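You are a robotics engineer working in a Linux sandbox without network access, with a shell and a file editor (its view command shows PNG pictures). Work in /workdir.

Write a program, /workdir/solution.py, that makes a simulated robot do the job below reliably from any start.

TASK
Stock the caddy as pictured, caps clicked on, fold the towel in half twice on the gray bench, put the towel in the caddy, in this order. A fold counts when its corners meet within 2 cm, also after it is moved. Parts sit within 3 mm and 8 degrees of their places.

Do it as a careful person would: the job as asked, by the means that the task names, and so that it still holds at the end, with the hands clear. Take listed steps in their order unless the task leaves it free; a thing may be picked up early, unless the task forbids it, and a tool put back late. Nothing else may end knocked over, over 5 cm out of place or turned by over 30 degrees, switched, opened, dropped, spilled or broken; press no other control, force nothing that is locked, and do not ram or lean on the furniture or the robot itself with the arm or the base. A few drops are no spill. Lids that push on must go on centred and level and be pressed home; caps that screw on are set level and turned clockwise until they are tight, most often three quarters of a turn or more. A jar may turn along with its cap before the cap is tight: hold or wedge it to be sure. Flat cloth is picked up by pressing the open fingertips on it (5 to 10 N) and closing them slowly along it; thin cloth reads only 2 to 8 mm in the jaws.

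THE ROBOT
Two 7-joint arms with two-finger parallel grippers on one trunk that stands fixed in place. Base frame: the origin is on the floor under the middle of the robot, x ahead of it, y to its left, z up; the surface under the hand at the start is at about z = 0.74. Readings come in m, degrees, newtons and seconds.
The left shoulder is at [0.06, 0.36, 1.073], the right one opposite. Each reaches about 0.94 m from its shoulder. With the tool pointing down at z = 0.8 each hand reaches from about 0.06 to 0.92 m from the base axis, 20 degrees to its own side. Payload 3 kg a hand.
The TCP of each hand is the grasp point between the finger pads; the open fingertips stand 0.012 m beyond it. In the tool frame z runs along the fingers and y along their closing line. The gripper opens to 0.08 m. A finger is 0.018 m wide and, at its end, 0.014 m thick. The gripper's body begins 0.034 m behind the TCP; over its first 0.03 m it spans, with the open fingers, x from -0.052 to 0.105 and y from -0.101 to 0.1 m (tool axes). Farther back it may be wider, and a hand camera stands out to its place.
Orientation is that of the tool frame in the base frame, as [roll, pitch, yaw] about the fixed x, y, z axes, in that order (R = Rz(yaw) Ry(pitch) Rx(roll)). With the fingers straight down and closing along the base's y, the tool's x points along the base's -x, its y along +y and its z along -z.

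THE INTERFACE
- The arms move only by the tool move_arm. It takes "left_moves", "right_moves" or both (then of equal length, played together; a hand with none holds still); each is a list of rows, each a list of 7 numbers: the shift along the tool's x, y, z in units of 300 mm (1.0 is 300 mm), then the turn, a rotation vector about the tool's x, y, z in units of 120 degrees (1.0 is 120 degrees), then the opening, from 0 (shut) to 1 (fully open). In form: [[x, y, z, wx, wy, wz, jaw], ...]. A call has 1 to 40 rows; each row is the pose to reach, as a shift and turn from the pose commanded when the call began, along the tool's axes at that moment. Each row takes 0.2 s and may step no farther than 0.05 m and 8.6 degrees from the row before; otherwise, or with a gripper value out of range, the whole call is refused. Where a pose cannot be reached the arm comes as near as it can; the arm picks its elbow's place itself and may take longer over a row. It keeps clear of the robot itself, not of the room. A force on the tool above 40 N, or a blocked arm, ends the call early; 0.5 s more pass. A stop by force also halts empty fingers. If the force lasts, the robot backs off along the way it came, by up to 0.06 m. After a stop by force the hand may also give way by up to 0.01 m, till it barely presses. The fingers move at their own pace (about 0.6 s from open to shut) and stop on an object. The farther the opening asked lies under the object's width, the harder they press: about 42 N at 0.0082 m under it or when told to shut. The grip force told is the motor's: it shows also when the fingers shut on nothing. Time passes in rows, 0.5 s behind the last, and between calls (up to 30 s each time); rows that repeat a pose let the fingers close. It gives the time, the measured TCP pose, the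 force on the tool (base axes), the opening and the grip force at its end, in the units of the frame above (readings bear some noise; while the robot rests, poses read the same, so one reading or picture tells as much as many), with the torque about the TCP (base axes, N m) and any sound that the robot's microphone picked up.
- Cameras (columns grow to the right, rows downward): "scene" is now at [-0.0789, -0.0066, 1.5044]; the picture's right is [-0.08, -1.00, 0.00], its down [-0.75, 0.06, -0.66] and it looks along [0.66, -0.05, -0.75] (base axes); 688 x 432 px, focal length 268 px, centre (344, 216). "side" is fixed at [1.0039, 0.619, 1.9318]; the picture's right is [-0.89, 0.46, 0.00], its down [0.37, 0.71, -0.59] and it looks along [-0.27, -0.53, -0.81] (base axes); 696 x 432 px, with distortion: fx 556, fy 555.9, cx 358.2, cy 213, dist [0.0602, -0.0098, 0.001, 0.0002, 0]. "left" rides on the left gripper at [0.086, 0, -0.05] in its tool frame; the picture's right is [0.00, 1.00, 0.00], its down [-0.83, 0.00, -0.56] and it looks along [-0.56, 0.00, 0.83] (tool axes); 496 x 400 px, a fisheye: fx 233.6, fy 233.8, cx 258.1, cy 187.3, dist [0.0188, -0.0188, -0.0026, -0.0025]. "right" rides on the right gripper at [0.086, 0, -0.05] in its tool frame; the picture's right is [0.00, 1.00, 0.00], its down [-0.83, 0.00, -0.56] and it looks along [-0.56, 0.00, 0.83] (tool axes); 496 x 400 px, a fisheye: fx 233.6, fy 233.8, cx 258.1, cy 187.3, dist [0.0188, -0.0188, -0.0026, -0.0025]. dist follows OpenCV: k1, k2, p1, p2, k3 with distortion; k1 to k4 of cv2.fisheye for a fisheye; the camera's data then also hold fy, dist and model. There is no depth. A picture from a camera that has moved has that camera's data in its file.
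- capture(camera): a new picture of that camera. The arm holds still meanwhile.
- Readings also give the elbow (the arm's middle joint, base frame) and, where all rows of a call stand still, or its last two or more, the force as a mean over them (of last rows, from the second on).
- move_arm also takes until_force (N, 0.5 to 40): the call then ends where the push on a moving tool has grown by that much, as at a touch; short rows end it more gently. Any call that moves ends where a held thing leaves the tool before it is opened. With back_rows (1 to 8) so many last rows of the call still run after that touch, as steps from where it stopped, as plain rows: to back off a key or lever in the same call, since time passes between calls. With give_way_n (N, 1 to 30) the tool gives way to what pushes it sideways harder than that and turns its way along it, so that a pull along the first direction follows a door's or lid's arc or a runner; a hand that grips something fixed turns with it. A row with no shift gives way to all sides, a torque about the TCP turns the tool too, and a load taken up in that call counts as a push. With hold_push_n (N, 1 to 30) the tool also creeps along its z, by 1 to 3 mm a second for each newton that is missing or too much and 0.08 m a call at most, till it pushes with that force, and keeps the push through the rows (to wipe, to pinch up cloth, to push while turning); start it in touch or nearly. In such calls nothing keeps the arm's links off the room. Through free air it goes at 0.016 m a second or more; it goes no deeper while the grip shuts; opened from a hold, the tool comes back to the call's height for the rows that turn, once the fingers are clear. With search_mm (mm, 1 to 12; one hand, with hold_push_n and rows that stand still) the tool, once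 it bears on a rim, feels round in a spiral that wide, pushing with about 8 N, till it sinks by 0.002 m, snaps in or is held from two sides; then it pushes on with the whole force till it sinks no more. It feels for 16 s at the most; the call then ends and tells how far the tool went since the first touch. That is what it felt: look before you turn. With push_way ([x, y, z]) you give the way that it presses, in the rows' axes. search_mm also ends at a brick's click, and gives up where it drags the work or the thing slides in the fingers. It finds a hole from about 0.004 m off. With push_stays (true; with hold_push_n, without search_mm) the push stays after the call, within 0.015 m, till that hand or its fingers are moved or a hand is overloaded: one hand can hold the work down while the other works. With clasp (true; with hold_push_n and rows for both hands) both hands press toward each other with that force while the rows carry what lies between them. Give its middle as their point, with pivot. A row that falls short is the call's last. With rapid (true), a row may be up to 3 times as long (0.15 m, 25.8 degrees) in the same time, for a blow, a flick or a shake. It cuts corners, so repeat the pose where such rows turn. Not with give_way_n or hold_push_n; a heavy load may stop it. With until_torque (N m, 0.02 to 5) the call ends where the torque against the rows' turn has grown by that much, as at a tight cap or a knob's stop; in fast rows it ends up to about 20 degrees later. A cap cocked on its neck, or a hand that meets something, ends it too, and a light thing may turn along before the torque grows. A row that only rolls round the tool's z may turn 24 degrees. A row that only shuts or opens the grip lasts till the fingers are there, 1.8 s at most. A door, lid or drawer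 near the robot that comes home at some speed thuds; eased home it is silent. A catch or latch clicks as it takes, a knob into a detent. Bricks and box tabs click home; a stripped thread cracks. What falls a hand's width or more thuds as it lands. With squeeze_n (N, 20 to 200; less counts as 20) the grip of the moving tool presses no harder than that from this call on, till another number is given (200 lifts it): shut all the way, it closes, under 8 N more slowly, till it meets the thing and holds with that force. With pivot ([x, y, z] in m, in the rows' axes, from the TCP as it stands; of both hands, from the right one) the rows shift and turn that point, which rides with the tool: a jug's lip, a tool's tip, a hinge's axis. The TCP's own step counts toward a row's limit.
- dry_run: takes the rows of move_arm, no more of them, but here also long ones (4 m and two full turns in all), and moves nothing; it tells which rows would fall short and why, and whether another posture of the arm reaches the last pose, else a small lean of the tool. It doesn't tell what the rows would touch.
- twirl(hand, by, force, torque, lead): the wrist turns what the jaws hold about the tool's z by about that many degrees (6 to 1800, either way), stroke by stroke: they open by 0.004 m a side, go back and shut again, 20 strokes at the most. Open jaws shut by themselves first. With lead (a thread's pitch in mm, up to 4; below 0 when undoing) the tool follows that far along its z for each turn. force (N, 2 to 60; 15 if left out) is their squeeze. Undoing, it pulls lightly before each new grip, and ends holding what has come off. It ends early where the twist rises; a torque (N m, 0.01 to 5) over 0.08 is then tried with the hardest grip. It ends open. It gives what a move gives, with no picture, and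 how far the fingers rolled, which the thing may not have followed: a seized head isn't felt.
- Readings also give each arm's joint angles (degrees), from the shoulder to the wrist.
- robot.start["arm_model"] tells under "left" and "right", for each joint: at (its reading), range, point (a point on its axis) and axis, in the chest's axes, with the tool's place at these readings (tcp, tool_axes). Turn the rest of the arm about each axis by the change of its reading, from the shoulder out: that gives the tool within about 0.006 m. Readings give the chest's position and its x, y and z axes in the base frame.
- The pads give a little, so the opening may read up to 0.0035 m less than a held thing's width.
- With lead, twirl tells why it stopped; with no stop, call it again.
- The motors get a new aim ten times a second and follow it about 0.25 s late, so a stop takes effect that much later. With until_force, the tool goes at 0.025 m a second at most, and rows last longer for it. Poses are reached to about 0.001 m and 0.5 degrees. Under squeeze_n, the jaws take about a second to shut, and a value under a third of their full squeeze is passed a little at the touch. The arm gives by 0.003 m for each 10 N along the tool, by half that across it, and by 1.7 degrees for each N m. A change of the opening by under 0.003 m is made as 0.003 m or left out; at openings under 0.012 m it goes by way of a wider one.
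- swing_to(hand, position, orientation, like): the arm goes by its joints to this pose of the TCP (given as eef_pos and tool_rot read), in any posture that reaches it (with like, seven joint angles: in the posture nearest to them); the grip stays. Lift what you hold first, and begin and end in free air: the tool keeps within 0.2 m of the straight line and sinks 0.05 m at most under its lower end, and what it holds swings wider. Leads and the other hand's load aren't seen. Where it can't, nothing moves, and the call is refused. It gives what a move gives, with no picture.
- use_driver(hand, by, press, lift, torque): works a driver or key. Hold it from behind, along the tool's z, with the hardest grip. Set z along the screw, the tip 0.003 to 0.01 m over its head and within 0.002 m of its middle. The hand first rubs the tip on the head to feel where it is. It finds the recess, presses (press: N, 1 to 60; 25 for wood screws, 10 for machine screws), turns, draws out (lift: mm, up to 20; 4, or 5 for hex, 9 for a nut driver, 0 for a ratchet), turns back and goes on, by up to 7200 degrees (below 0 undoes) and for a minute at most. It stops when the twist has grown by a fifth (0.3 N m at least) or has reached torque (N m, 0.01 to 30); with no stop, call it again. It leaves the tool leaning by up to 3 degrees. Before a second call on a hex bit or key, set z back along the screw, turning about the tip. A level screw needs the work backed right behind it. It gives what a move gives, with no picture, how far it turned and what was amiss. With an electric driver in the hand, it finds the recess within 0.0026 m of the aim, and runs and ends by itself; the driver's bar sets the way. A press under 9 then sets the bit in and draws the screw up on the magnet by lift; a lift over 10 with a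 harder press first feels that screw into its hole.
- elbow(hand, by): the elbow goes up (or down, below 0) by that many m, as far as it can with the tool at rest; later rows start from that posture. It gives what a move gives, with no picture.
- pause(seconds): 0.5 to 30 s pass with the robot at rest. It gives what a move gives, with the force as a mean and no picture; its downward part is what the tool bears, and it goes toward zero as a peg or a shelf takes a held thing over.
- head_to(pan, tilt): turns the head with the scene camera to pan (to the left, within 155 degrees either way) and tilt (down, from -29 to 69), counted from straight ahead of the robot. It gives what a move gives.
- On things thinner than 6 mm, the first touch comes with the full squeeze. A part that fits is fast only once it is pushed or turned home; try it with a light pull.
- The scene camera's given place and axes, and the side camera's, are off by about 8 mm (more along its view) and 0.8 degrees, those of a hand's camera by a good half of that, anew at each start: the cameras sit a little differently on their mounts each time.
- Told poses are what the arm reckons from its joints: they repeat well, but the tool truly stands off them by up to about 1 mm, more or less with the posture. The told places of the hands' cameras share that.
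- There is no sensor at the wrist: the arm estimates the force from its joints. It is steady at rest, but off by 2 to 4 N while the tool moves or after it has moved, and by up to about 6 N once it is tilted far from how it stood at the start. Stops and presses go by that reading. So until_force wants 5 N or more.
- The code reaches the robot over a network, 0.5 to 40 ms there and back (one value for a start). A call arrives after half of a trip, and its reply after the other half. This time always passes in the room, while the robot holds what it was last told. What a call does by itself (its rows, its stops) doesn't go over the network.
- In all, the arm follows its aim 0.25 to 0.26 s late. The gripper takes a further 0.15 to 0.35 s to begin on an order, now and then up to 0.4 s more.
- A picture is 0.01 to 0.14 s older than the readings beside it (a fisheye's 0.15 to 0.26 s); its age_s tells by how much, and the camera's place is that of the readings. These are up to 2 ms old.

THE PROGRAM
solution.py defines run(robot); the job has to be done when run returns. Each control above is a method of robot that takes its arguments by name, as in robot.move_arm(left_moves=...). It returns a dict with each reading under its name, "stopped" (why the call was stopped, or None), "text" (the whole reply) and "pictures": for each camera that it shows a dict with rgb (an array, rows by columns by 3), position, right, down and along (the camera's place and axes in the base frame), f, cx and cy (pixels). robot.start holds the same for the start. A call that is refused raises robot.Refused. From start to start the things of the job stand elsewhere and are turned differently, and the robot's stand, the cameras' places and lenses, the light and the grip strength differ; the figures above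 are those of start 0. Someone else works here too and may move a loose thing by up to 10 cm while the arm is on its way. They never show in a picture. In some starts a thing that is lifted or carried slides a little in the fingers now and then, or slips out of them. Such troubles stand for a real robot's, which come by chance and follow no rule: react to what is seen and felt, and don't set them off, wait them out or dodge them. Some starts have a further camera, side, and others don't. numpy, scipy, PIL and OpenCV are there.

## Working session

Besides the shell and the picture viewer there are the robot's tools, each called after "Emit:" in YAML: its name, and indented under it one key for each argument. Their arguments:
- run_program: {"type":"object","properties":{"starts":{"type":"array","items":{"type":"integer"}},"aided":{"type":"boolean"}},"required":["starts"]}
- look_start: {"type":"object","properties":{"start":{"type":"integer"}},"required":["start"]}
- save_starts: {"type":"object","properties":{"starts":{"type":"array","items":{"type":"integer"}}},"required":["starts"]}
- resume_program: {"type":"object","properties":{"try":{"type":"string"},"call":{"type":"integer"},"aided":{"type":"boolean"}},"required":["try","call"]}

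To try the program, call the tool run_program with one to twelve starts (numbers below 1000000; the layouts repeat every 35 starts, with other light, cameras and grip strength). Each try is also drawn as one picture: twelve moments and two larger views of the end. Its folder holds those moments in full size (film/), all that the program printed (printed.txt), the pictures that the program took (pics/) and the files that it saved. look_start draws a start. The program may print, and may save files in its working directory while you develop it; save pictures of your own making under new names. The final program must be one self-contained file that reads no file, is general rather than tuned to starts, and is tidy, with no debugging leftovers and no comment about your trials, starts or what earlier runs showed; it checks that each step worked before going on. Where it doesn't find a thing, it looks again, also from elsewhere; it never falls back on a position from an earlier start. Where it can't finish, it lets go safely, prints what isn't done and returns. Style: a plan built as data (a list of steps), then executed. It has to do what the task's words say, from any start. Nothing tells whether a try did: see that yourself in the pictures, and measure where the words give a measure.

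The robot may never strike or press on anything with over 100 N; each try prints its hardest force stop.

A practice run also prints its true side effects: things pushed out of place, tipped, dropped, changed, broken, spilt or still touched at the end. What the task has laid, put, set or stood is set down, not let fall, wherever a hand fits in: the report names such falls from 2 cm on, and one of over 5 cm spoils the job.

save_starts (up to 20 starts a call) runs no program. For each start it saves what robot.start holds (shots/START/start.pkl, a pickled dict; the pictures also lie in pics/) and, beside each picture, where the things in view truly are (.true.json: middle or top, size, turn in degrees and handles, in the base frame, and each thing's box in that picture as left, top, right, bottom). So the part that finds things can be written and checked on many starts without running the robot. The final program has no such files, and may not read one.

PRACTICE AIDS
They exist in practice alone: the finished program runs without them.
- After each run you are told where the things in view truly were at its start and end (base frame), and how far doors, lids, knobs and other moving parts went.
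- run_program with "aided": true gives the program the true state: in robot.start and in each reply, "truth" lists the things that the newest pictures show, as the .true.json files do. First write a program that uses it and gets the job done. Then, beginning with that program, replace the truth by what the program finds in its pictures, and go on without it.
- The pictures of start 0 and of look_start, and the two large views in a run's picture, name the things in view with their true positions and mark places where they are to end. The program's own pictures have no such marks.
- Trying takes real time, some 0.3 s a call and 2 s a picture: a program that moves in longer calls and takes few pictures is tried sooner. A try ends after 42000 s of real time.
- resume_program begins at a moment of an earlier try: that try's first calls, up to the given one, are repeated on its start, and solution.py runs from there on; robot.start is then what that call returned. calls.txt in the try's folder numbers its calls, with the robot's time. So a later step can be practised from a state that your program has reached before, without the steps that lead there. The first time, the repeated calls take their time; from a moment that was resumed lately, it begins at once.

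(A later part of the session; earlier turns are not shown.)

```bash
cd /workdir && wc -l src/*.py && cat src/f_stock.py
```

```text
   181 src/a_geom.py
   209 src/b_camera.py
   272 src/c_shapes.py
   127 src/d_motion.py
   292 src/e_scene.py
   500 src/f_stock.py
   402 src/g_cloth.py
    44 src/h_plan.py
  2027 total


# ---------------------------------------------------------------- looking around

# Where each hand looks, from the towel's middle: (ahead, to the left), yaw, tilt, distance.
GOODS_TOUR = [((-0.04, 0.31), 0, 10, 0.29), ((-0.04, 0.31), -90, 10, 0.29), ((-0.04, 0.29), -175, 15, 0.29),
              ((-0.06, 0.12), -170, 0, 0.23), ((0.0, 0.1), -85, 20, 0.24), ((-0.08, 0.14), 0, 0, 0.23)]
CADDY_TOUR = [((-0.04, -0.03), 0, 10, 0.29), ((-0.02, -0.03), 90, 10, 0.29), ((0.0, -0.05), 175, 15, 0.29),
              ((-0.08, -0.25), 170, 0, 0.23), ((0.0, -0.25), 85, 20, 0.24), ((-0.08, -0.25), 0, 0, 0.23)]
FLAT = (0.006, 0.006, 0.0002, 0.2, 0.2, 6)
SLID = (0.006, 0.006, 0.0002, 0.2, 0.2, 0.01)
SURE = 5


class Lookout:
    """Finds things with the cameras and takes the hands about above them."""

    def __init__(self, robot):
        self.body = Body(robot)
        self.scene = Scene(self.body.arms)
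        self.held = None

    def go(self, goals, jaw=None):
        paths = [[self.body.tcp(hand), *self.body.route(hand, goal, 0)] for hand, goal in goals.items()]
        self.body.travel(goals, max(self.scene.headroom(path, self.held) for path in paths), jaw)

    def parking(self, hand):
        return pose((0.38, 0.5 * SIDE[hand], 1.05), down(-60 * SIDE[hand]))

    def park(self, hand):
        """Takes the empty hand aside, and its arm into a plain posture."""
        if not self.body.is_at(hand, self.parking(hand)):
            self.go({hand: self.parking(hand)}, OPEN)
        if self.body.twist(hand) > 15:
            self.body.unwind(hand, self.parking(hand))

    def make_way(self, hand):
        """Parks the other hand, and this one, too, if it is empty and its arm has wound itself up."""
        self.park(OTHER[hand])
        if not self.held and self.body.twist(hand) > 90:
            self.park(hand)

    def tour(self, tours):
        """The hands' views from each of their stations."""
        views = {hand: [] for hand in tours}
        for stations in zip(*tours.values()):
            self.go({hand: self.scene.viewpoint(hand, self.scene.middle + (*offset, 0), *how)
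                     for hand, (offset, *how) in zip(tours, stations)}, OPEN)
            for hand in tours:
                views[hand].append(self.body.look(hand))
        return views

    def look_at(self, hand, target, yaw, tilt=0, distance=0.2):
        self.make_way(hand)
        self.go({hand: self.scene.viewpoint(hand, target, yaw, tilt, distance)}, None if self.held else OPEN)
        return self.body.look(hand)

    def find_towel(self):
        """Finds the towel, about which the work lies, with the head's camera."""
        robot = self.body.robot
        for pan, tilt in (None, None), (0, 45), (-25, 45), (25, 45), (0, 60):
            if pan is not None:
                self.body.travel({hand: self.parking(hand) for hand in HANDS}, 1.0)
                robot.head_to(pan=pan, tilt=tilt)
            view = View(robot.capture(camera="scene")["pictures"]["scene"])
            grid = np.mgrid[0.1:1.1:0.01, -0.8:0.8:0.01, BENCH:1].transpose(1, 2, 3, 0)[:, :, 0]
            orange = view.sample("orange", grid)
            votes = 2 * ndimage.uniform_filter(orange, 32) - ndimage.uniform_filter(orange, 42)
            if votes.max() > 0.9:
                self.scene.middle = grid.reshape(-1, 3)[votes.argmax()]
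                self.scene.towel.place = pose(self.scene.middle + 0.001 * Z, UPRIGHT)
                return
        raise Trouble("the towel is not in sight")

    def survey(self):
        """Sights the hand cameras in and finds everything."""
        for hand in HANDS:
            if self.body.twist(hand) > 45:
                self.park(hand)
        views = self.tour({"left": GOODS_TOUR, "right": CADDY_TOUR})
        for hand in HANDS:
            if not self.body.mount[hand].any():
                self.body.mount[hand] = calibrate(views[hand])
                views[hand] = [view.corrected(self.body.mount[hand]) for view in views[hand]]
        scene = self.scene
        if self.find_flat(scene.towel, views["left"][3:] + views["right"][:3], scene.middle, 0.12) and scene.caddy.place is None:
            scene.middle = at_height(scene.towel.place[:3, 3], BENCH)
        self.find_leaflet(views["left"][3:] + views["right"][:3])
        self.find_flat(scene.board, views["left"][:3], scene.middle + 0.32 * Y, 0.14)
        self.find_flat(scene.tub, views["left"][:3], scene.middle + (0.15, 0.48, 0), 0.18)
        if not self.find_flat(scene.caddy, [self.unhidden(v) for v in views["right"][3:]], scene.middle - 0.33 * Y, 0.12):
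            self.find_caddy()
        scene.move_caddy(scene.caddy.place)
        loose = [thing for thing in scene.goods if thing.seat is None]
        for thing in loose:
            thing.place = None
        self.find_loose(loose, views["left"], (-0.23, 0.0), (0.27, 0.62))
        self.find_loose([thing for thing in loose if thing.place is None], views["right"], (-0.23, -0.55), (0.27, 0.1))
        for thing in loose:
            if thing.place is not None and (thing.kind is CAP or (thing.kind is BOTTLE and tilt_of(thing.place) < 5)):
                thing.doubt = 180

    def find_flat(self, thing, views, near, span, strictness=1.0):
        fits = [hunt(thing.kind, thing.colour, views, near, span)]
        if thing.place is not None:
            fits.append(refine(thing.kind.shape, thing.colour, views, thing.place, FLAT, reaches=(9, 5, 3, 2)))
        place, share = max(fits, key=lambda fit: fit[1])
        found = share > strictness * thing.kind.sure
        if found:
            thing.place = place
        return found

    def find_leaflet(self, views):
        """Finds the line of the leaflet's foot, then its ends."""
        place = hunt(LEAFLET, "white", views, self.scene.middle + 0.305 * X, 0.065)[0]
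        shifts = np.outer(np.arange(-0.15, 0.15, 0.004), place[:3, 1])
        place = shifted(place, shifts[contrast(LEAFLET.shape, "white", views, place, shifts, 0.005).argmax()])
        place, share = refine(LEAFLET.shape, "white", views, place, FLAT)
        if share > LEAFLET.sure:
            self.scene.leaflet.place = place

    def find_caddy(self):
        """Finds the caddy from two sides; where glare hides much of its rim, a fainter fit from three will do."""
        near = self.scene.middle - 0.33 * Y if self.scene.caddy.place is None else self.scene.caddy.place[:3, 3]
        views = []
        for yaw, distance, strictness in (90, 0.28, None), (0, 0.28, 1.0), (160, 0.2, 0.6):
            views.append(self.unhidden(self.look_at("right", near - 0.05 * X, yaw, 10, distance)))
            if strictness and self.find_flat(self.scene.caddy, views, near, 0.14, strictness):
                return self.scene.move_caddy(self.scene.caddy.place)
        raise Trouble("the caddy is not in sight")

    def follow_caddy(self, view):
        """Takes down a small shift of the caddy; tells whether the view shows it about where it was."""
        place, share = refine(CADDY.shape, "white", [self.unhidden(view)], self.scene.caddy.place, FLAT, reaches=(8, 5, 3, 2))
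        if share > CADDY.sure:
            self.scene.move_caddy(place)
        return share > CADDY.sure

    def unhidden(self, view, but=None):
        """The view without what is held and what stands in the caddy."""
        if self.held:
            view = view.without(apply(view.tool @ inverse(self.held.grasp), self.held.thing.kind.shape.cloud))
        for thing in self.scene.goods:
            if thing.seat is not None and thing is not but:
                view = view.without(thing.cloud())
        return view

    def find_loose(self, things, views, low, high):
        """Looks for the things between two corners, counted from the towel's middle."""
        scene, fits = self.scene, {}
        for thing in things:
            kind, colour = thing.kind, thing.colour
            if colour not in fits:
                spots = blobs(colour, views, scene.middle[:2] + low, scene.middle[:2] + high, 0.03 if kind is CAP else 0.05)
                fits[colour] = [hunt(kind, colour, views, spot, 0.032 if kind is BOTTLE else 0.016,
                                     (0.001, max(scene.ground(spot), BOARD_TOP) - BENCH)) for spot in spots]
            taken = [t.place[:3, 3] for t in scene.goods if t.place is not None and t is not thing]
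            free = [(place, share) for place, share in fits[colour]
                    if share > kind.sure and all(norm((place[:3, 3] - p)[:2]) > 0.015 for p in taken)
                    and any(view.sample(colour, apply(place, 0.6 * kind.shape.cloud)).mean() > 0.1 for view in views)]
            if free:
                self.note(thing, max(free, key=lambda fit: fit[1])[0], views)

    def note(self, thing, place, views):
        """Takes down a loose thing's place, with the way that a cap opens or a label faces."""
        place = refine(thing.kind.shape, thing.colour, views, self.scene.settled(thing.kind, place), FLAT, reaches=(3, 2))[0]
        thing.place, thing.doubt = self.scene.settled(thing.kind, place), 0
        if thing.kind is CAP:
            place, evidence = hollow_end_down(thing.place, views)
            thing.place, thing.doubt = self.scene.settled(CAP, place), 180 * (evidence < 0.6)
        if thing.kind is BOTTLE and tilt_of(thing.place) < 5:
            thing.place, thing.doubt = label_forward(thing.place, thing.colour, views)

    def look_around(self, thing, hand):
        """Finds a thing anew near where it was, from two sides, or three while its label or hollow is unseen."""
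        near, views = thing.place[:3, 3], []
        corner = (near - self.scene.middle)[:2]
        facing = bearing(-self.body.tcp(hand)[:3, 0])
        yaws = bearing(near - self.body.arms[hand].base) + np.array([-55, 55, -150 * SIDE[hand]])
        for yaw in sorted(yaws[:2], key=lambda yaw: abs(wrap(yaw - facing))) + [yaws[2]]:
            views.append(self.unhidden(self.look_at(hand, near, yaw, -15 if thing.kind is BOTTLE else -5, 0.2)))
            if len(views) > 1:
                thing.place = None
                self.find_loose([thing], views, corner - 0.13, corner + 0.13)
                if thing.place is not None and thing.doubt <= SURE:
                    return
        if thing.place is None:
            raise Trouble(f"the {thing.name} is not where it was")
        thing.doubt *= thing.doubt > 2 * SURE


# ---------------------------------------------------------------- stocking the caddy

CAP_ON_NECK = 0.0405
SQUEEZE = {BOTTLE: 30, BLOCK: 30, CAP: 200}
PLAY = {BOTTLE: 0.0024, BLOCK: 0.0014, CAP: 0.002}
PROBES = [(0, 0), (1, 0), (-1, 0), (0, 1), (0, -1), (1.5, 1), (-1.5, -1), (1.5, -1), (-1.5, 1)]
MEETING = np.array([0.45, 0.0, 1.0])
STILL = (0.001, 0.001, 0.0002, 0.2, 0.2, 0.5)


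class Stocker(Lookout):
    """Brings the goods to their seats, by way of a free spot where one grip will not do."""

    def seat_of(self, thing, bottle):
        """Where the thing belongs, in the base frame."""
        if bottle:
            return pose(bottle.place[:3, 3] + CAP_ON_NECK * Z, UPRIGHT)
        spot = (*POCKETS[thing.colour], BAY[2] + thing.kind.lift(UPRIGHT))
        return self.scene.caddy.place @ pose(spot, turn(Z, 180 if thing.kind is BOTTLE else 90))

    def stock(self, name, on=None):
        thing, bottle = self.scene.named(name), on and self.scene.named(on)
        for moves in range(8):
            if thing.place is None:
                raise Trouble(f"the {name} is not in sight")
            if thing.seat is not None and (self.press_cap(thing) if bottle else self.check_seat(thing)):
                return
            if thing.doubt > SURE:
                self.look_around(thing, self.scene.nearer_hand(thing.place[:3, 3]))
            carry, finish = self.next_carry(thing, bottle, bold=moves > 0)
            if carry is None:
                self.draw_clear(thing)
            elif self.pick(carry):
                finish(carry)
        raise Trouble(f"the {name} cannot be brought to its seat")

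    def next_carry(self, thing, bottle, bold):
        """The next move toward the seat and its second half; if bold, an awkward grip comes before a mere change of spot."""
        scene, seat = self.scene, self.seat_of(thing, bottle)
        turns = {BOTTLE: [0], BLOCK: [0, 180], CAP: ROUND}[thing.kind]
        if thing.doubt <= SURE:
            carry = scene.plan(thing, ["right"], lambda spin: [seat @ spun(Z, a - spin * (len(turns) > 2)) for a in turns], 15)
            if carry:
                return carry, lambda carry: self.insert(carry, bottle)
        if thing.kind is CAP and tilt_of(thing.place) > 125:
            for awkward, hand in itertools.product((False, True), HANDS):
                carry = scene.plan(thing, [hand], lambda spin: [thing.place], awkward=awkward)
                if carry:
                    return carry, self.turn_over
        others = [t for t in scene.goods if t is not thing and t.seat is None and t.place is not None]
        others = [t for t in others if norm(t.place[:3, 3] - thing.place[:3, 3]) < 0.13]
        others.sort(key=lambda t: norm(t.place[:3, 3] - thing.place[:3, 3]))
        ways = [(thing, 0, False)] + [(thing, 0, True)] * bold + [(thing, 90, False), (thing, 0, True), (thing, 90, True)]
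        ways += [(t, lean, awkward) for awkward in (False, True) for t in others for lean in (0, 90, 180)]
        for mover, lean, awkward in ways:
            leans = [side + off for side in {lean, wrap(-lean)} for off in ((0, -7, 7, -14, 14) if mover.kind is CAP else (0,))]
            for spots in filter(len, scene.free_spots(mover, ready=mover is thing and lean == 0)):
                carry = scene.plan(mover, HANDS, scene.stage(mover, spots, leans), awkward=awkward)
                if carry:
                    return carry, self.set_down
        return None, None

    def draw_clear(self, thing):
        """Draws a low thing that no grip can get at toward more room, under the fingertips."""
        body, scene, heights = self.body, self.scene, thing.cloud()[:, 2]
        top = at_height(thing.place[:3, 3], heights.max() + 0.012)
        hand, way = scene.nearer_hand(top), scene.way_out(thing)
        tools = np.array([pose(top, down(bearing(thing.place[:3, 2]) + yaw)) for yaw in (0, 180)])
        cost = scene.cost_of(hand, tools, 0.018, [thing])[0]
        if way is None or np.ptp(heights) > 0.045 or np.isinf(cost.min()):
            raise Trouble(f"no grip is free on the {thing.name}")
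        self.make_way(hand)
        self.go({hand: shifted(tools[cost.argmin()], 0.02 * Z)}, 0.018)
        body.shift([hand], -0.026 * Z, step=0.002, until_force=5)
        body.move({hand: body.tcp(hand)}, rows=5, hold_push_n=6)
        body.shift([hand], way, step=0.004, hold_push_n=6)
        body.shift([hand], 0.07 * Z, step=0.01)
        thing.place = shifted(thing.place, way)
        self.look_around(thing, hand)

    def pick(self, carry):
        """Takes the thing, unless a last look shows it elsewhere than planned."""
        body, thing, hand = self.body, carry.thing, carry.hand
        self.make_way(hand)
        self.scene.shunned[hand].append(thing.place @ carry.reach)
        self.go({hand: backed(thing.place @ carry.reach, 0.1)}, carry.opening)
        self.scene.shunned[hand].pop()
        unturned = thing.kind is BOTTLE and tilt_of(thing.place) < 5
        place, share = refine(thing.kind.shape, thing.colour, [body.look(hand)], thing.place, SLID if unturned else FLAT)
        if share < 0.7 * thing.kind.sure or norm(place[:3, 3] - thing.place[:3, 3]) > 0.005:
            self.look_around(thing, hand)
            return False
        tool = place @ carry.reach
        body.move({hand: backed(tool, 0.065)})
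        if body.move({hand: tool}, until_force=9) or norm(body.tcp(hand)[:3, 3] - tool[:3, 3]) > 0.003:
            body.move({hand: backed(tool, 0.1)})
            self.scene.shunned[hand].append(tool)
            raise Trouble(f"something is in the way to the {thing.name}")
        body.move({hand: tool}, jaw=0, rows=3, squeeze_n=SQUEEZE[thing.kind])
        self.held = carry
        thing.taken_from.append(place[:3, 3])
        self.check_grip()
        body.shift([hand], 0.02 * Z, step=0.01)
        self.check_grip()
        return True

    def check_grip(self):
        if abs(self.body.width(self.held.hand) + 0.001 - self.held.width) > 0.004:
            raise Trouble(f"the {self.held.thing.name} is not in the grip")

    def bring(self, aim):
        """Carries the held thing to the pose that aim() gives for its grip; returns the view from there."""
        for _ in range(4):
            try:
                self.go({self.held.hand: aim()})
                return self.look_at_grip()
            except Trouble as trouble:
                self.look_at_grip()
                if "blocked" in str(trouble):
                    break
        raise Trouble(f"the {self.held.thing.name} cannot be carried there")

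    def look_at_grip(self):
        """A view that tells whether the held thing has slid in the fingers."""
        carry, thing = self.held, self.held.thing
        view = self.body.look(carry.hand)
        self.check_grip()
        guess = view.tool @ inverse(carry.grasp)
        place, gain = in_fingers(thing.kind.shape, view, guess)
        slid = (place[:3, 3] - guess[:3, 3]) @ view.tool[:3, :3]
        if gain > (0.15 if thing.kind is BOTTLE else 0.05):
            askew = abs(slid[0]) > 0.004 or angle_between(place, guess) > 6
            guess = place if askew else shifted(guess, slid[2] * view.tool[:3, 2])
        if thing.kind is BOTTLE and tilt_of(guess) < 20:
            guess = guess @ spun(Z, label_turn(guess, view) or 0)
        carry.grasp = inverse(guess) @ view.tool
        return view

    def let_go(self):
        carry, hand = self.held, self.held.hand
        carry.thing.place = self.body.tcp(hand) @ inverse(carry.grasp)
        self.body.move({hand: self.body.tcp(hand)}, jaw=carry.width + 0.01)
        self.held = None
        self.body.shift([hand], 0.07 * Z, step=0.015)

    def set_down(self, carry):
        """Sets the held thing down at the carry's goal without pressing it, and finds it there."""
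        body, hand, thing = self.body, carry.hand, carry.thing
        planned = carry.goal @ carry.grasp

        def aim(above):
            tool = planned
            if thing.kind is not CAP and tilt_of(carry.goal) < 10:
                lean = np.cross((tool @ inverse(carry.grasp))[:3, 2], Z) @ tool[:3, 1]
                tool = tool @ spun(Y, np.degrees(lean))
            lowest = min(apply(tool @ inverse(carry.grasp), thing.kind.shape.cloud)[:, 2].min(),
                         corners_of(hand_parts(0, carry.opening), tool)[:, 2].min())
            return shifted(tool, (self.scene.ground(carry.goal[:3, 3]) + above - lowest) * Z)

        self.bring(lambda: aim(0.03))
        body.move({hand: aim(0.01)}, step=0.01)
        body.move({hand: aim(0.002)}, step=0.002, until_force=5)
        self.let_go()
        self.look_around(thing, hand)

    def turn_over(self, carry):
        """Passes the held cap to the other hand, which takes it crosswise from its closed end and sets it down."""
        body, scene, cap, giver = self.body, self.scene, carry.thing, carry.hand
        taker = OTHER[giver]
        giving, taking = (turn(Y, roll) @ down(90 * SIDE[hand], 90) for hand, roll in ((giver, -45), (taker, -135)))

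        def offer():
            return pose(MEETING, giving @ turn(Y, -np.degrees(np.arctan2(carry.grasp[2, 0], carry.grasp[2, 2]))))

        def take(short):
            return backed(pose((body.tcp(giver) @ inverse(carry.grasp))[:3, 3], taking), short)

        self.bring(offer)
        self.go({giver: offer()})
        self.go({taker: take(0.1)}, carry.width + 0.022)
        self.look_at_grip()
        body.move({taker: take(0.04)})
        if body.move({taker: take(0.007)}, until_force=9):
            body.move({taker: take(0.1)})
            raise Trouble(f"the {cap.name} cannot be passed on")
        body.move({taker: body.tcp(taker)}, jaw=0, rows=3, squeeze_n=SQUEEZE[CAP])
        if abs(body.width(taker) + 0.001 - carry.width) > 0.004:
            body.move({taker: body.tcp(taker)}, jaw=carry.width + 0.022)
            body.move({taker: take(0.1)})
            raise Trouble(f"the {cap.name} cannot be passed on")
        body.move({giver: body.tcp(giver)}, jaw=carry.width + 0.02)
        body.move({giver: backed(body.tcp(giver), 0.1)}, step=0.02)
        grasp = pose(0.007 * Z, down())
        self.held = carry = Carry(cap, taker, grasp, grasp, carry.width, carry.width + 0.01, None)
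        self.make_way(taker)
        for spots in filter(len, scene.free_spots(cap, ready=True)):
            goals = np.array(scene.stage(cap, spots, [0])(0))
            cost = scene.cost_of(taker, goals @ grasp, carry.width, [cap])[0]
            if np.isfinite(cost.min()):
                carry.goal = goals[cost.argmin()]
                return self.set_down(carry)
        raise Trouble(f"no spot is free for the {cap.name}")

    def aside(self):
        """A free spot for the held thing, in reach of the hand that holds it."""
        hard, soft = self.scene.free_spots(self.held.thing, ready=self.held.hand == "right")
        return next((spot for spot in hard if norm((spot - self.body.arms[self.held.hand].base)[:2]) < 0.76), soft[0])

    def insert(self, carry, bottle):
        """Sets the held thing into its pocket or onto its bottle."""
        body, scene, thing, hand = self.body, self.scene, carry.thing, carry.hand
        depth = 0.012 if bottle else POCKET_DEPTH
        turn_in_seat = inverse(self.seat_of(thing, bottle)) @ carry.goal

        def aim(above):
            return shifted(self.seat_of(thing, bottle) @ turn_in_seat @ carry.grasp, above * Z)

        def over_caddy():
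            return aim(0.04) if bottle else shifted(aim(0.1), 0.04 * scene.caddy.place[:3, 0])

        if not self.follow_caddy(self.bring(over_caddy)):
            self.find_caddy()
            self.bring(over_caddy)
        for _ in range(2):
            if not np.isfinite(scene.cost_of(hand, aim(0)[None], carry.width, [thing, bottle])[0][0]):
                break
            body.move({hand: [aim(body.tcp(hand)[2, 3] - aim(0)[2, 3]), aim(depth + 0.015)]})
            view = self.look_at_grip()
            if bottle:
                bottle.place = refine(BOTTLE.shape, bottle.colour, [self.unhidden(view, bottle)], bottle.place, STILL)[0]
            else:
                scene.move_caddy(refine(CADDY.shape, "white", [self.unhidden(view)], scene.caddy.place, STILL)[0])
            body.clicked = False
            if self.feel_in(aim(0), depth):
                if bottle and not body.clicked:
                    body.move({hand: body.tcp(hand)}, rows=8, hold_push_n=28, push_way=(-body.tcp(hand)[2, :3]).tolist())
                self.let_go()
                thing.seat = inverse(scene.caddy.place) @ self.seat_of(thing, bottle)
                return scene.move_caddy(scene.caddy.place)
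        raise Trouble(f"the {thing.name} does not go in")

    def feel_in(self, home, depth):
        """Lowers the held thing gently toward home, and round about it where it meets the rim; tells whether it sank."""
        body, hand = self.body, self.held.hand
        ahead = level(home[:3, 0]) * PLAY[self.held.thing.kind]
        clear = []
        for x, y in PROBES:
            tool = shifted(home, x * ahead + y * np.cross(Z, ahead))
            if body.move({hand: clear + [shifted(tool, (depth + 0.003) * Z)]}, step=0.01, until_force=15):
                break
            body.move({hand: shifted(tool, -0.003 * Z)}, step=0.002, until_force=6)
            if 0.004 < body.tcp(hand)[2, 3] - home[2, 3] < depth - 0.005:
                body.move({hand: body.tcp(hand)}, rows=8, hold_push_n=12, push_way=(-tool[2, :3]).tolist())
            self.check_grip()
            if body.tcp(hand)[2, 3] - home[2, 3] < depth - 0.008:
                return True
            clear = [shifted(tool, (depth + 0.002) * Z)]
        body.shift([hand], 0.015 * Z, step=0.005)
        return False

    def check_seat(self, thing):
        """Looks from the side whether the thing stands in its pocket; a bottle whose label faces off is loose again."""
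        scene, side = self.scene, -np.sign(POCKETS[thing.colour][1] - 0.06)
        for yaw, tilt in (80 * side, -10), (0, 0), (130 * side, -10):
            view = self.look_at("right", thing.place[:3, 3], yaw, tilt, 0.2)
            self.follow_caddy(view)
            view = self.unhidden(view, thing)
            place, share = refine(thing.kind.shape, thing.colour, [view], thing.place, SLID)
            if share > 0.7 * thing.kind.sure and norm(place[:3, 3] - thing.place[:3, 3]) < 0.004:
                off = (thing.kind is BOTTLE and label_turn(place, view)) or 0
                if abs(off) > 5.5:
                    thing.place, thing.seat = scene.caddy.place @ thing.seat @ spun(Z, off), None
                return abs(off) <= 5.5
        thing.seat = None
        raise Trouble(f"the {thing.name} is not in its seat")

    def press_cap(self, cap):
        """Presses the cap with both fingertips unless it has been heard to click."""
        body = self.body
        top = pose(cap.place[:3, 3] + 0.02 * Z, body.tcp("right")[:3, :3])
        for _ in range(2):
            if body.clicked:
                break
            self.go({"right": shifted(top, 0.015 * Z)}, 0.013)
            body.move({"right": shifted(top, -0.004 * Z)}, until_force=6)
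            body.move({"right": body.tcp("right")}, rows=10, hold_push_n=30)
            body.shift(["right"], 0.04 * Z, step=0.01)
        if not body.clicked:
            cap.seat = None
            raise Trouble(f"the {cap.name} does not click")
        return True

    def free_hands(self):
        """Lets go of what is held at a free spot, and raises the hands."""
        body = self.body
        if self.held and body.width(self.held.hand) > 0.008:
            hand = self.held.hand
            body.shift([hand], 0.03 * Z, step=0.01)
            above = pose(self.aside() + 0.13 * Z, body.tcp(hand)[:3, :3])
            body.move({hand: body.route(hand, above, 0.96)})
            body.shift([hand], -0.115 * Z, until_force=5)
            self.let_go()
        self.held = None
        for hand in HANDS:
            body.rise(hand, 0.93)

    def look_again(self):
        if self.scene.middle is not None:
            self.survey()
```

```bash
cd /workdir && cat src/e_scene.py
```

```text
# ---------------------------------------------------------------- what stands on the bench, and how to take it

@dataclasses.dataclass(eq=False)
class Thing:
    """place is in the base frame; seat, in the caddy's, is set once it is stocked; doubt is that of its turn, in degrees."""
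    name: str
    kind: Kind
    colour: str
    place: np.ndarray = None
    seat: np.ndarray = None
    doubt: float = 0.0
    taken_from: list = dataclasses.field(default_factory=list)

    def cloud(self):
        return apply(self.place, self.kind.shape.cloud)

    def covers(self, points):
        return np.all(abs(apply(inverse(self.place), points)[..., :2]) < self.kind.shape.cloud.max(0)[:2], -1)


@dataclasses.dataclass
class Carry:
    """A hand comes to reach, holds the thing at grasp (both in the thing's frame) and sets it down at goal."""
    thing: Thing
    hand: str
    grasp: np.ndarray
    reach: np.ndarray
    width: float
    opening: float
    goal: np.ndarray


def hand_parts(inner, opening):
    """Boxes that bound the hand, endless toward the wrist: x from, x to, |y| from, |y| to, z of the front."""
    a, b = inner / 2, opening / 2
    return np.array([(-0.009, 0.009, a, b + 0.0145, 0.012), (-0.0105, 0.0105, a, b + 0.021, -0.008),
                     (-0.0105, 0.0105, a, b + 0.027, -0.018), (-0.032, 0.032, 0, 0.102, -0.034),
                     (0, 0.106, 0, 0.018, -0.034), (-0.052, 0.05, 0, 0.05, -0.04)], np.float32)


def corners_of(parts, tools):
    local = np.array([(x, s * y, z) for *xs, y0, y1, z in parts for x in xs for y in (y0, y1) for s in (-1, 1)])
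    return local @ tools[..., :3, :3].swapaxes(-1, -2) + tools[..., None, :3, 3]


def gap_to(parts, tools, points):
    """For each tool pose, the least distance from the hand's parts to the points."""
    local = (points.astype(np.float32) - tools[:, None, :3, 3].astype(np.float32)) @ tools[:, :3, :3].astype(np.float32)
    x, y, z = local[..., 0], abs(local[..., 1]), local[..., 2]
    squares = [(x - np.clip(x, x0, x1)) ** 2 + (y - np.clip(y, y0, y1)) ** 2 + np.maximum(z - front, 0) ** 2
               for x0, x1, y0, y1, front in parts]
    return np.sqrt(np.min(squares, (0, 2), initial=1.0))


def backed(tool, by):
    return shifted(tool, -by * tool[:3, 2])


def grasps_of(kind, widths, spots, rolls=(0,)):
    """Grips across the thing's axis: the tool in its frame as it holds and as it takes, width, spin, pitch and cost.

    widths gives the width at each spin about the axis; each spot is (height, set back, set aside, cost)."""
    grasps = []
    for pitch, (height, back, aside, cost) in itertools.product(range(-180, 180, 5), spots):
        for spin, width in widths.items():
            tool = pose(height * Z, down(spin, pitch)) @ pose((aside, 0, -back), UPRIGHT)
            if gap_to(hand_parts(0, 0)[3:], tool[None], kind.shape.cloud[::3])[0] > 0.0025:
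                grasps += [(tool, tool @ spun(X, roll), width, spin, pitch, cost + (roll != 0)) for roll in rolls]
    return [np.array(column) for column in zip(*grasps)]


ROUND = range(0, 360, 15)
GRASPS = {
    BOTTLE: grasps_of(BOTTLE, dict.fromkeys(ROUND, 0.036), [(0.004, 0, 0, 0), (0.0125, 0, 0, 0.1), (0.0165, 0, 0, 0.4)] + [
        (height, back, 0, 1 + 60 * back) for height in (0.01, -0.004, -0.018, -0.03) for back in (0.002, 0.006, 0.0095)]),
    BLOCK: grasps_of(BLOCK, {0: 0.0246, 90: 0.0396, 180: 0.0246, 270: 0.0396},
                     [(0.012, 0.002, 0, 0), (0.012, 0.007, 0, 0.1), (0.02, 0.003, 0, 0.3), (0.02, 0.007, 0, 0.5)] +
                     [(height, 0.01, 0, 1) for height in (-0.018, 0, 0.018)], (0, -10, 10)),
    CAP: grasps_of(CAP, dict.fromkeys(ROUND, 0.026), [(0, back, 0, 30 * back) for back in (0.002, 0.0045, 0.007)] + [
        (0, back, aside, 1 + 50 * back) for back in (0.005, 0.009, 0.0125) for aside in (-0.005, 0, 0.005)], (0, -10, 10))}
GAZE = np.array([-0.44, 0.0, 0.9])


class Scene:
    """The things as last seen, and the room that they leave to a hand."""

    def __init__(self, arms):
        self.arms = arms
        self.towel, self.caddy = Thing("towel", TOWEL, "orange"), Thing("caddy", CADDY, "white")
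        self.board, self.tub = Thing("board", BOARD, "wood"), Thing("tub", TUB, "blue")
        self.goods = [Thing("polish bottle", BOTTLE, "yellow"), Thing("cleaner bottle", BOTTLE, "green"),
                      Thing("first cap", CAP, "black"), Thing("second cap", CAP, "black"),
                      Thing("red block", BLOCK, "red"), Thing("blue block", BLOCK, "blue")]
        self.leaflet = Thing("leaflet", LEAFLET, "white")
        self.middle = None
        self.shunned = {hand: [] for hand in HANDS}

    def named(self, name):
        return next(thing for thing in self.goods if thing.name == name)

    def nearer_hand(self, point):
        """The right hand wherever it has room to look round a point, else the left."""
        return "right" if norm((point - self.arms["right"].base)[:2]) < 0.66 else "left"

    def move_caddy(self, place):
        self.caddy.place = place
        for thing in self.goods:
            if thing.seat is not None:
                thing.place = place @ thing.seat

    def ground(self, points):
        """The height of what a thing would rest on under each point."""
        height = np.full(np.shape(points)[:-1], BENCH)
        for thing in (self.towel, self.board, self.tub, self.caddy):
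            if thing.place is not None:
                height = np.where(thing.covers(points), thing.cloud()[:, 2].max(), height)
        if self.caddy.place is not None:
            in_bay = np.all(abs(apply(inverse(self.caddy.place), points) - BAY)[..., :2] < BAY_SIZE / 2, -1)
            height = np.where(in_bay, self.caddy.place[2, 3] + BAY[2], height)
        return height

    def settled(self, kind, place):
        """The place, set flat on its ground where it nearly is so; a round thing that does not stand gets a level y."""
        rot, tilt, snap = place[:3, :3], tilt_of(place), 18 if kind is BOTTLE else 12
        if kind is not BLOCK and snap < tilt < 180 - snap:
            rot = turn(Z, bearing(rot[:, 2])) @ turn(Y, tilt)
        axis = np.argmax(abs(rot[2]))
        up = rot[:, axis] * np.sign(rot[2, axis])
        if up[2] > np.cos(np.radians(snap if kind is CAP or tilt < snap else 5)):
            rot = Rotation.from_rotvec(np.cross(up, Z) / np.sinc(np.arccos(min(up[2], 1)) / np.pi)).as_matrix() @ rot
            height = self.ground(place[:3, 3]) + kind.lift(rot)
            if abs(height - place[2, 3]) < 0.004:
                return pose(at_height(place[:3, 3], height), rot)
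        return pose(place[:3, 3], rot)

    def obstacles(self, but=()):
        clouds = [t.cloud() for t in (*self.goods, self.tub) if t.place is not None and t not in but]
        clouds += [apply(t.place, t.kind.shape.middles) for t in (self.board, self.caddy) if t.place is not None]
        return np.vstack(clouds + [np.zeros((1, 3))])

    def leaflet_gap(self, points):
        """How far the points keep from the leaflet; till it is found, from all the room behind the towel."""
        place, half = self.leaflet.place, 0.22
        if place is None:
            place, half = pose(self.middle + 0.225 * X, turn(Y, -70)), 0.35
        local = apply(inverse(place), points)
        return np.max([local[..., 2], abs(local[..., 1]) - half, points[..., 2] - BENCH - 0.28], 0)

    def leaflet_room(self, tools):
        """How far the open hand keeps from the leaflet at each pose."""
        parts = hand_parts(0, OPEN)
        gap = self.leaflet_gap(corners_of(parts, tools)).min(1)
        if self.leaflet.place is None:
            return gap
        return np.minimum(gap, gap_to(parts, tools, apply(self.leaflet.place, LEAFLET.shape.middles[::2])) - 0.005)

    def room(self, hand, tools):
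        """Degrees left to the joints' ends; it runs out, too, toward the bench, what stands on it and the robot's body."""
        arm = self.arms[hand]
        q, room = arm.solve(tools)
        wrist, flange = arm.forward(q)[3][:, 4], tools[:, :3, 3] - 0.2 * tools[:, :3, 2]
        things = spatial.cKDTree(self.obstacles())
        gaps = [wrist[:, 2] - BENCH - 0.1, self.leaflet_room(tools) - 0.01]
        for point, radius in (wrist, 0.1), (flange, 0.06):
            gaps += [self.leaflet_gap(point) - radius, things.query(point, distance_upper_bound=0.2)[0] - radius]
        for post, radius in (np.zeros(3), 0.14), (self.arms[OTHER[hand]].base, 0.21):
            gaps += [norm((point - post)[:, :2]) - radius for point in (wrist, flange)]
        gap = np.min(gaps, 0)
        return np.minimum(room, np.where(gap > 0, 5 + 500 * gap, 100 * gap - 1)), q

    def cost_of(self, hand, tools, width, but):
        """What speaks against each pose of a hand with its fingers just open around a thing, and its free room."""
        parts = hand_parts(width, width + 0.008)
        corners = corners_of(parts, tools)
        fine = (corners[..., 2] - self.ground(corners)).min(1) > 0.002 + 0.012 * abs(tools[:, 2, 1])
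        for failed in self.shunned[hand]:
            fine &= (norm(tools[:, :3, 3] - failed[:3, 3]) > 0.03) | (np.sum(tools[:, :3, :3] * failed[:3, :3], (1, 2)) < 2.6)
        fine = np.flatnonzero(fine)
        cost, gap = np.full(len(tools), np.inf), np.zeros(len(tools))
        if len(fine):
            room, q = self.room(hand, tools[fine])
            for by in -0.1 * tools[fine, :3, 2], 0.08 * Z:
                away = tools[fine]
                away[:, :3, 3] += by
                room = np.minimum(room, self.arms[hand].solve(away, q, 8)[1] + 3)
            points = self.obstacles(but)
            points = points[spatial.cKDTree(tools[fine, :3, 3]).query(points)[0] < 0.17]
            gap[fine] = gap_to(parts, tools[fine], points)
            roll, lean = abs(self.arms[hand].roll(q)), 180 - tilt_of(tools[fine])
            cost[fine] = np.where((room > 5) & (gap[fine] > 0.002) & (lean < 76), (lean / 40) ** 2 + lean / 100 + roll / 400
                                  + 2 * ramp(room, 15, 5) + 2 * ramp(gap[fine], 0.012, 0.002) ** 2, np.inf)
        return cost, gap

    def plan(self, thing, hands, goals, pitches=180, awkward=False):
        """The best way to carry the thing to one of the places that goals(spin) lists; None if there is none."""
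        grasps, reaches, widths, spins, pitch, extra = GRASPS[thing.kind]
        places = [thing.place] + [thing.place @ spun(X, 180)] * (thing.kind is BLOCK)
        picks = []
        for hand, place, width in itertools.product(hands, places, np.unique(widths)):
            tools = place @ reaches
            each = np.flatnonzero((widths == width) & (abs(pitch) <= pitches) & ((extra >= 1) == awkward)
                                  & (tilt_of(tools) > (145 if awkward else 120)) & (abs(tools[:, 2, 1]) < 0.3))
            cost, gap = self.cost_of(hand, tools[each], width, [thing])
            cost += extra[each] + 3 * abs(tools[each, 2, 1])
            picks += [(c, hand, place, k, g) for c, k, g in zip(cost, each, gap) if np.isfinite(c)]
        best, least, known = None, np.inf, {}
        for cost, hand, place, k, gap in sorted(picks, key=lambda pick: pick[0]):
            if cost >= least:
                break
            options = np.array(goals(spins[k]))
            tools = options @ grasps[k]
            key = hand, widths[k], np.round(tools[0] + 1e-6, 4).tobytes()
            if key not in known:
                known[key] = self.cost_of(hand, tools, widths[k], [thing])[0]
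            total = cost + known[key] + abs(wrap(tilt_of(options), 90)) / 8
            if total.min() < least:
                least, best = total.min(), (place, Carry(
                    thing, hand, grasps[k], reaches[k], widths[k], widths[k] + np.clip(gap + 0.005, 0.008, 0.022),
                    options[total.argmin()]))
        if best is None:
            return None
        thing.place = best[0]
        return best[1]

    def headroom(self, path, held=None):
        """The height at which a hand, with what it holds, clears everything along the path."""
        path = np.array([blend(a, b, s) for a, b in zip(path, path[1:]) for s in np.linspace(0, 1, 5)])
        points = self.obstacles([held.thing] if held else [])
        lean = np.sin(np.radians(tilt_of(path))).max()
        near = spatial.cKDTree(path[:, :2, 3]).query(points[:, :2])[0] < 0.14 + 0.15 * lean
        lowest = corners_of(hand_parts(0, OPEN), path)[..., 2].min(1)
        if held:
            lowest = np.minimum(lowest, [apply(t, held.thing.kind.shape.cloud)[:, 2].min() for t in path @ inverse(held.grasp)])
        return points[near, 2].max(initial=BENCH + 0.02) + 0.02 + (path[:, 2, 3] - lowest).max()

    def free_spots(self, thing, ready):
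        """Level spots with room about them: a few on hard ground, and one on the towel, which creeps under a load.

        A thing that is ready for its seat needs little room, but the right hand has to reach it; any other needs a new spot."""
        spots = self.middle + np.mgrid[-0.12:0.15:0.02, -0.12:0.51:0.02, 0:1].reshape(3, -1).T
        heights = self.ground(spots[:, None] + np.insert(circle(0.064, 12), 2, 0, 1))
        spots[:, 2] = heights[:, 0]
        others = self.obstacles([thing])
        free = spatial.cKDTree(others[others[:, 2] > BOARD_TOP + 0.002, :2]).query(spots[:, :2])[0]
        stretch = {hand: abs(norm((spots - arm.base)[:, :2]) - 0.56) for hand, arm in self.arms.items()}
        near, far = np.sort(list(stretch.values()), 0)
        on_towel = self.towel.covers(spots[:, None] + np.insert(circle(0.11, 12), 2, 0, 1))
        soft = on_towel.all(1)
        even = (np.ptp(heights, 1) == 0) & (soft == on_towel.any(1))
        for old in [] if ready else [thing.place[:3, 3], *thing.taken_from[-2:]]:
            even &= norm((spots - old)[:, :2]) > 0.07
        costs = np.where(even, 3 * np.maximum(0.13 - free, 0) + np.maximum(far if ready else near, 0.08), np.inf)
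        fit = (free > 0.065) & (stretch["right"] < 0.2) if ready else (free > 0.115) & (near < 0.13)
        hard = []
        for i in np.argsort(costs):
            if even[i] and fit[i] and not soft[i] and all(norm(spots[i] - spot) > 0.07 for spot in hard):
                hard.append(spots[i])
        return hard[:3], [spots[np.argmin(costs + 10 * ~soft + far)]]

    def way_out(self, thing):
        """The short slide along its ground that takes the thing farthest from all that stands; None if none is free."""
        cloud, others = thing.cloud(), self.obstacles([thing])
        every, tall = spatial.cKDTree(others), spatial.cKDTree(others[others[:, 2] > BOARD_TOP + 0.002, :2])

        def is_free(way):
            ahead, left, _ = thing.place[:3, 3] + way - self.middle
            return (ahead > -0.16 and abs(left) < 0.54 and self.towel.covers(cloud + way).sum() <= self.towel.covers(cloud).sum()
                    and min(every.query(cloud + share * way)[0].min() for share in (0.2, 0.6, 1)) > 0.004)

        return max(filter(is_free, (0.05 * heading(angle) for angle in ROUND)), default=None,
                   key=lambda way: tall.query((thing.place[:3, 3] + way)[:2])[0])

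    def stage(self, thing, spots, leans):
        """Places on the spots with the thing leaning so about the fingers' closing line; if lying, its top toward the robot."""
        def goals(spin):
            rots = [turn(Y, lean) @ turn(Z, -spin) for lean in leans]
            return [pose(spot + Z * lift, turned_rot) for spot in spots for rot, lift in zip(rots, map(thing.kind.lift, rots))
                    for turned_rot in turned(rot, 0, 360, 20) if abs(rot[2, 2]) > 0.5 or turned_rot[0, 2] < -0.3]
        return goals

    def viewpoint(self, hand, target, yaw, tilt, distance):
        """The pose in reach that comes nearest to showing the target from that side and distance."""
        changes = np.array(list(itertools.product(range(-180, 180, 20), (0, 15, -12), (0, 0.05, 0.1, 0.2))))
        inward = level(self.arms[hand].base - target)
        rots = [down(yaw + turn_by, tilt + tilt_by) for turn_by, tilt_by, _ in changes]
        tools = np.array([pose(target - rot @ (GAZE * distance + CAMERA) + inward * back, rot)
                          for rot, back in zip(rots, changes[:, 2])])
        tools[:, 2, 3] = np.maximum(tools[:, 2, 3], 0.875)
        room = self.room(hand, tools)[0]
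        return tools[np.argmin(abs(changes) @ (1 / 30, 1 / 15, 15) + 2 * ramp(room, 15, 3) + np.maximum(3 - room, 0) * 10)]
```

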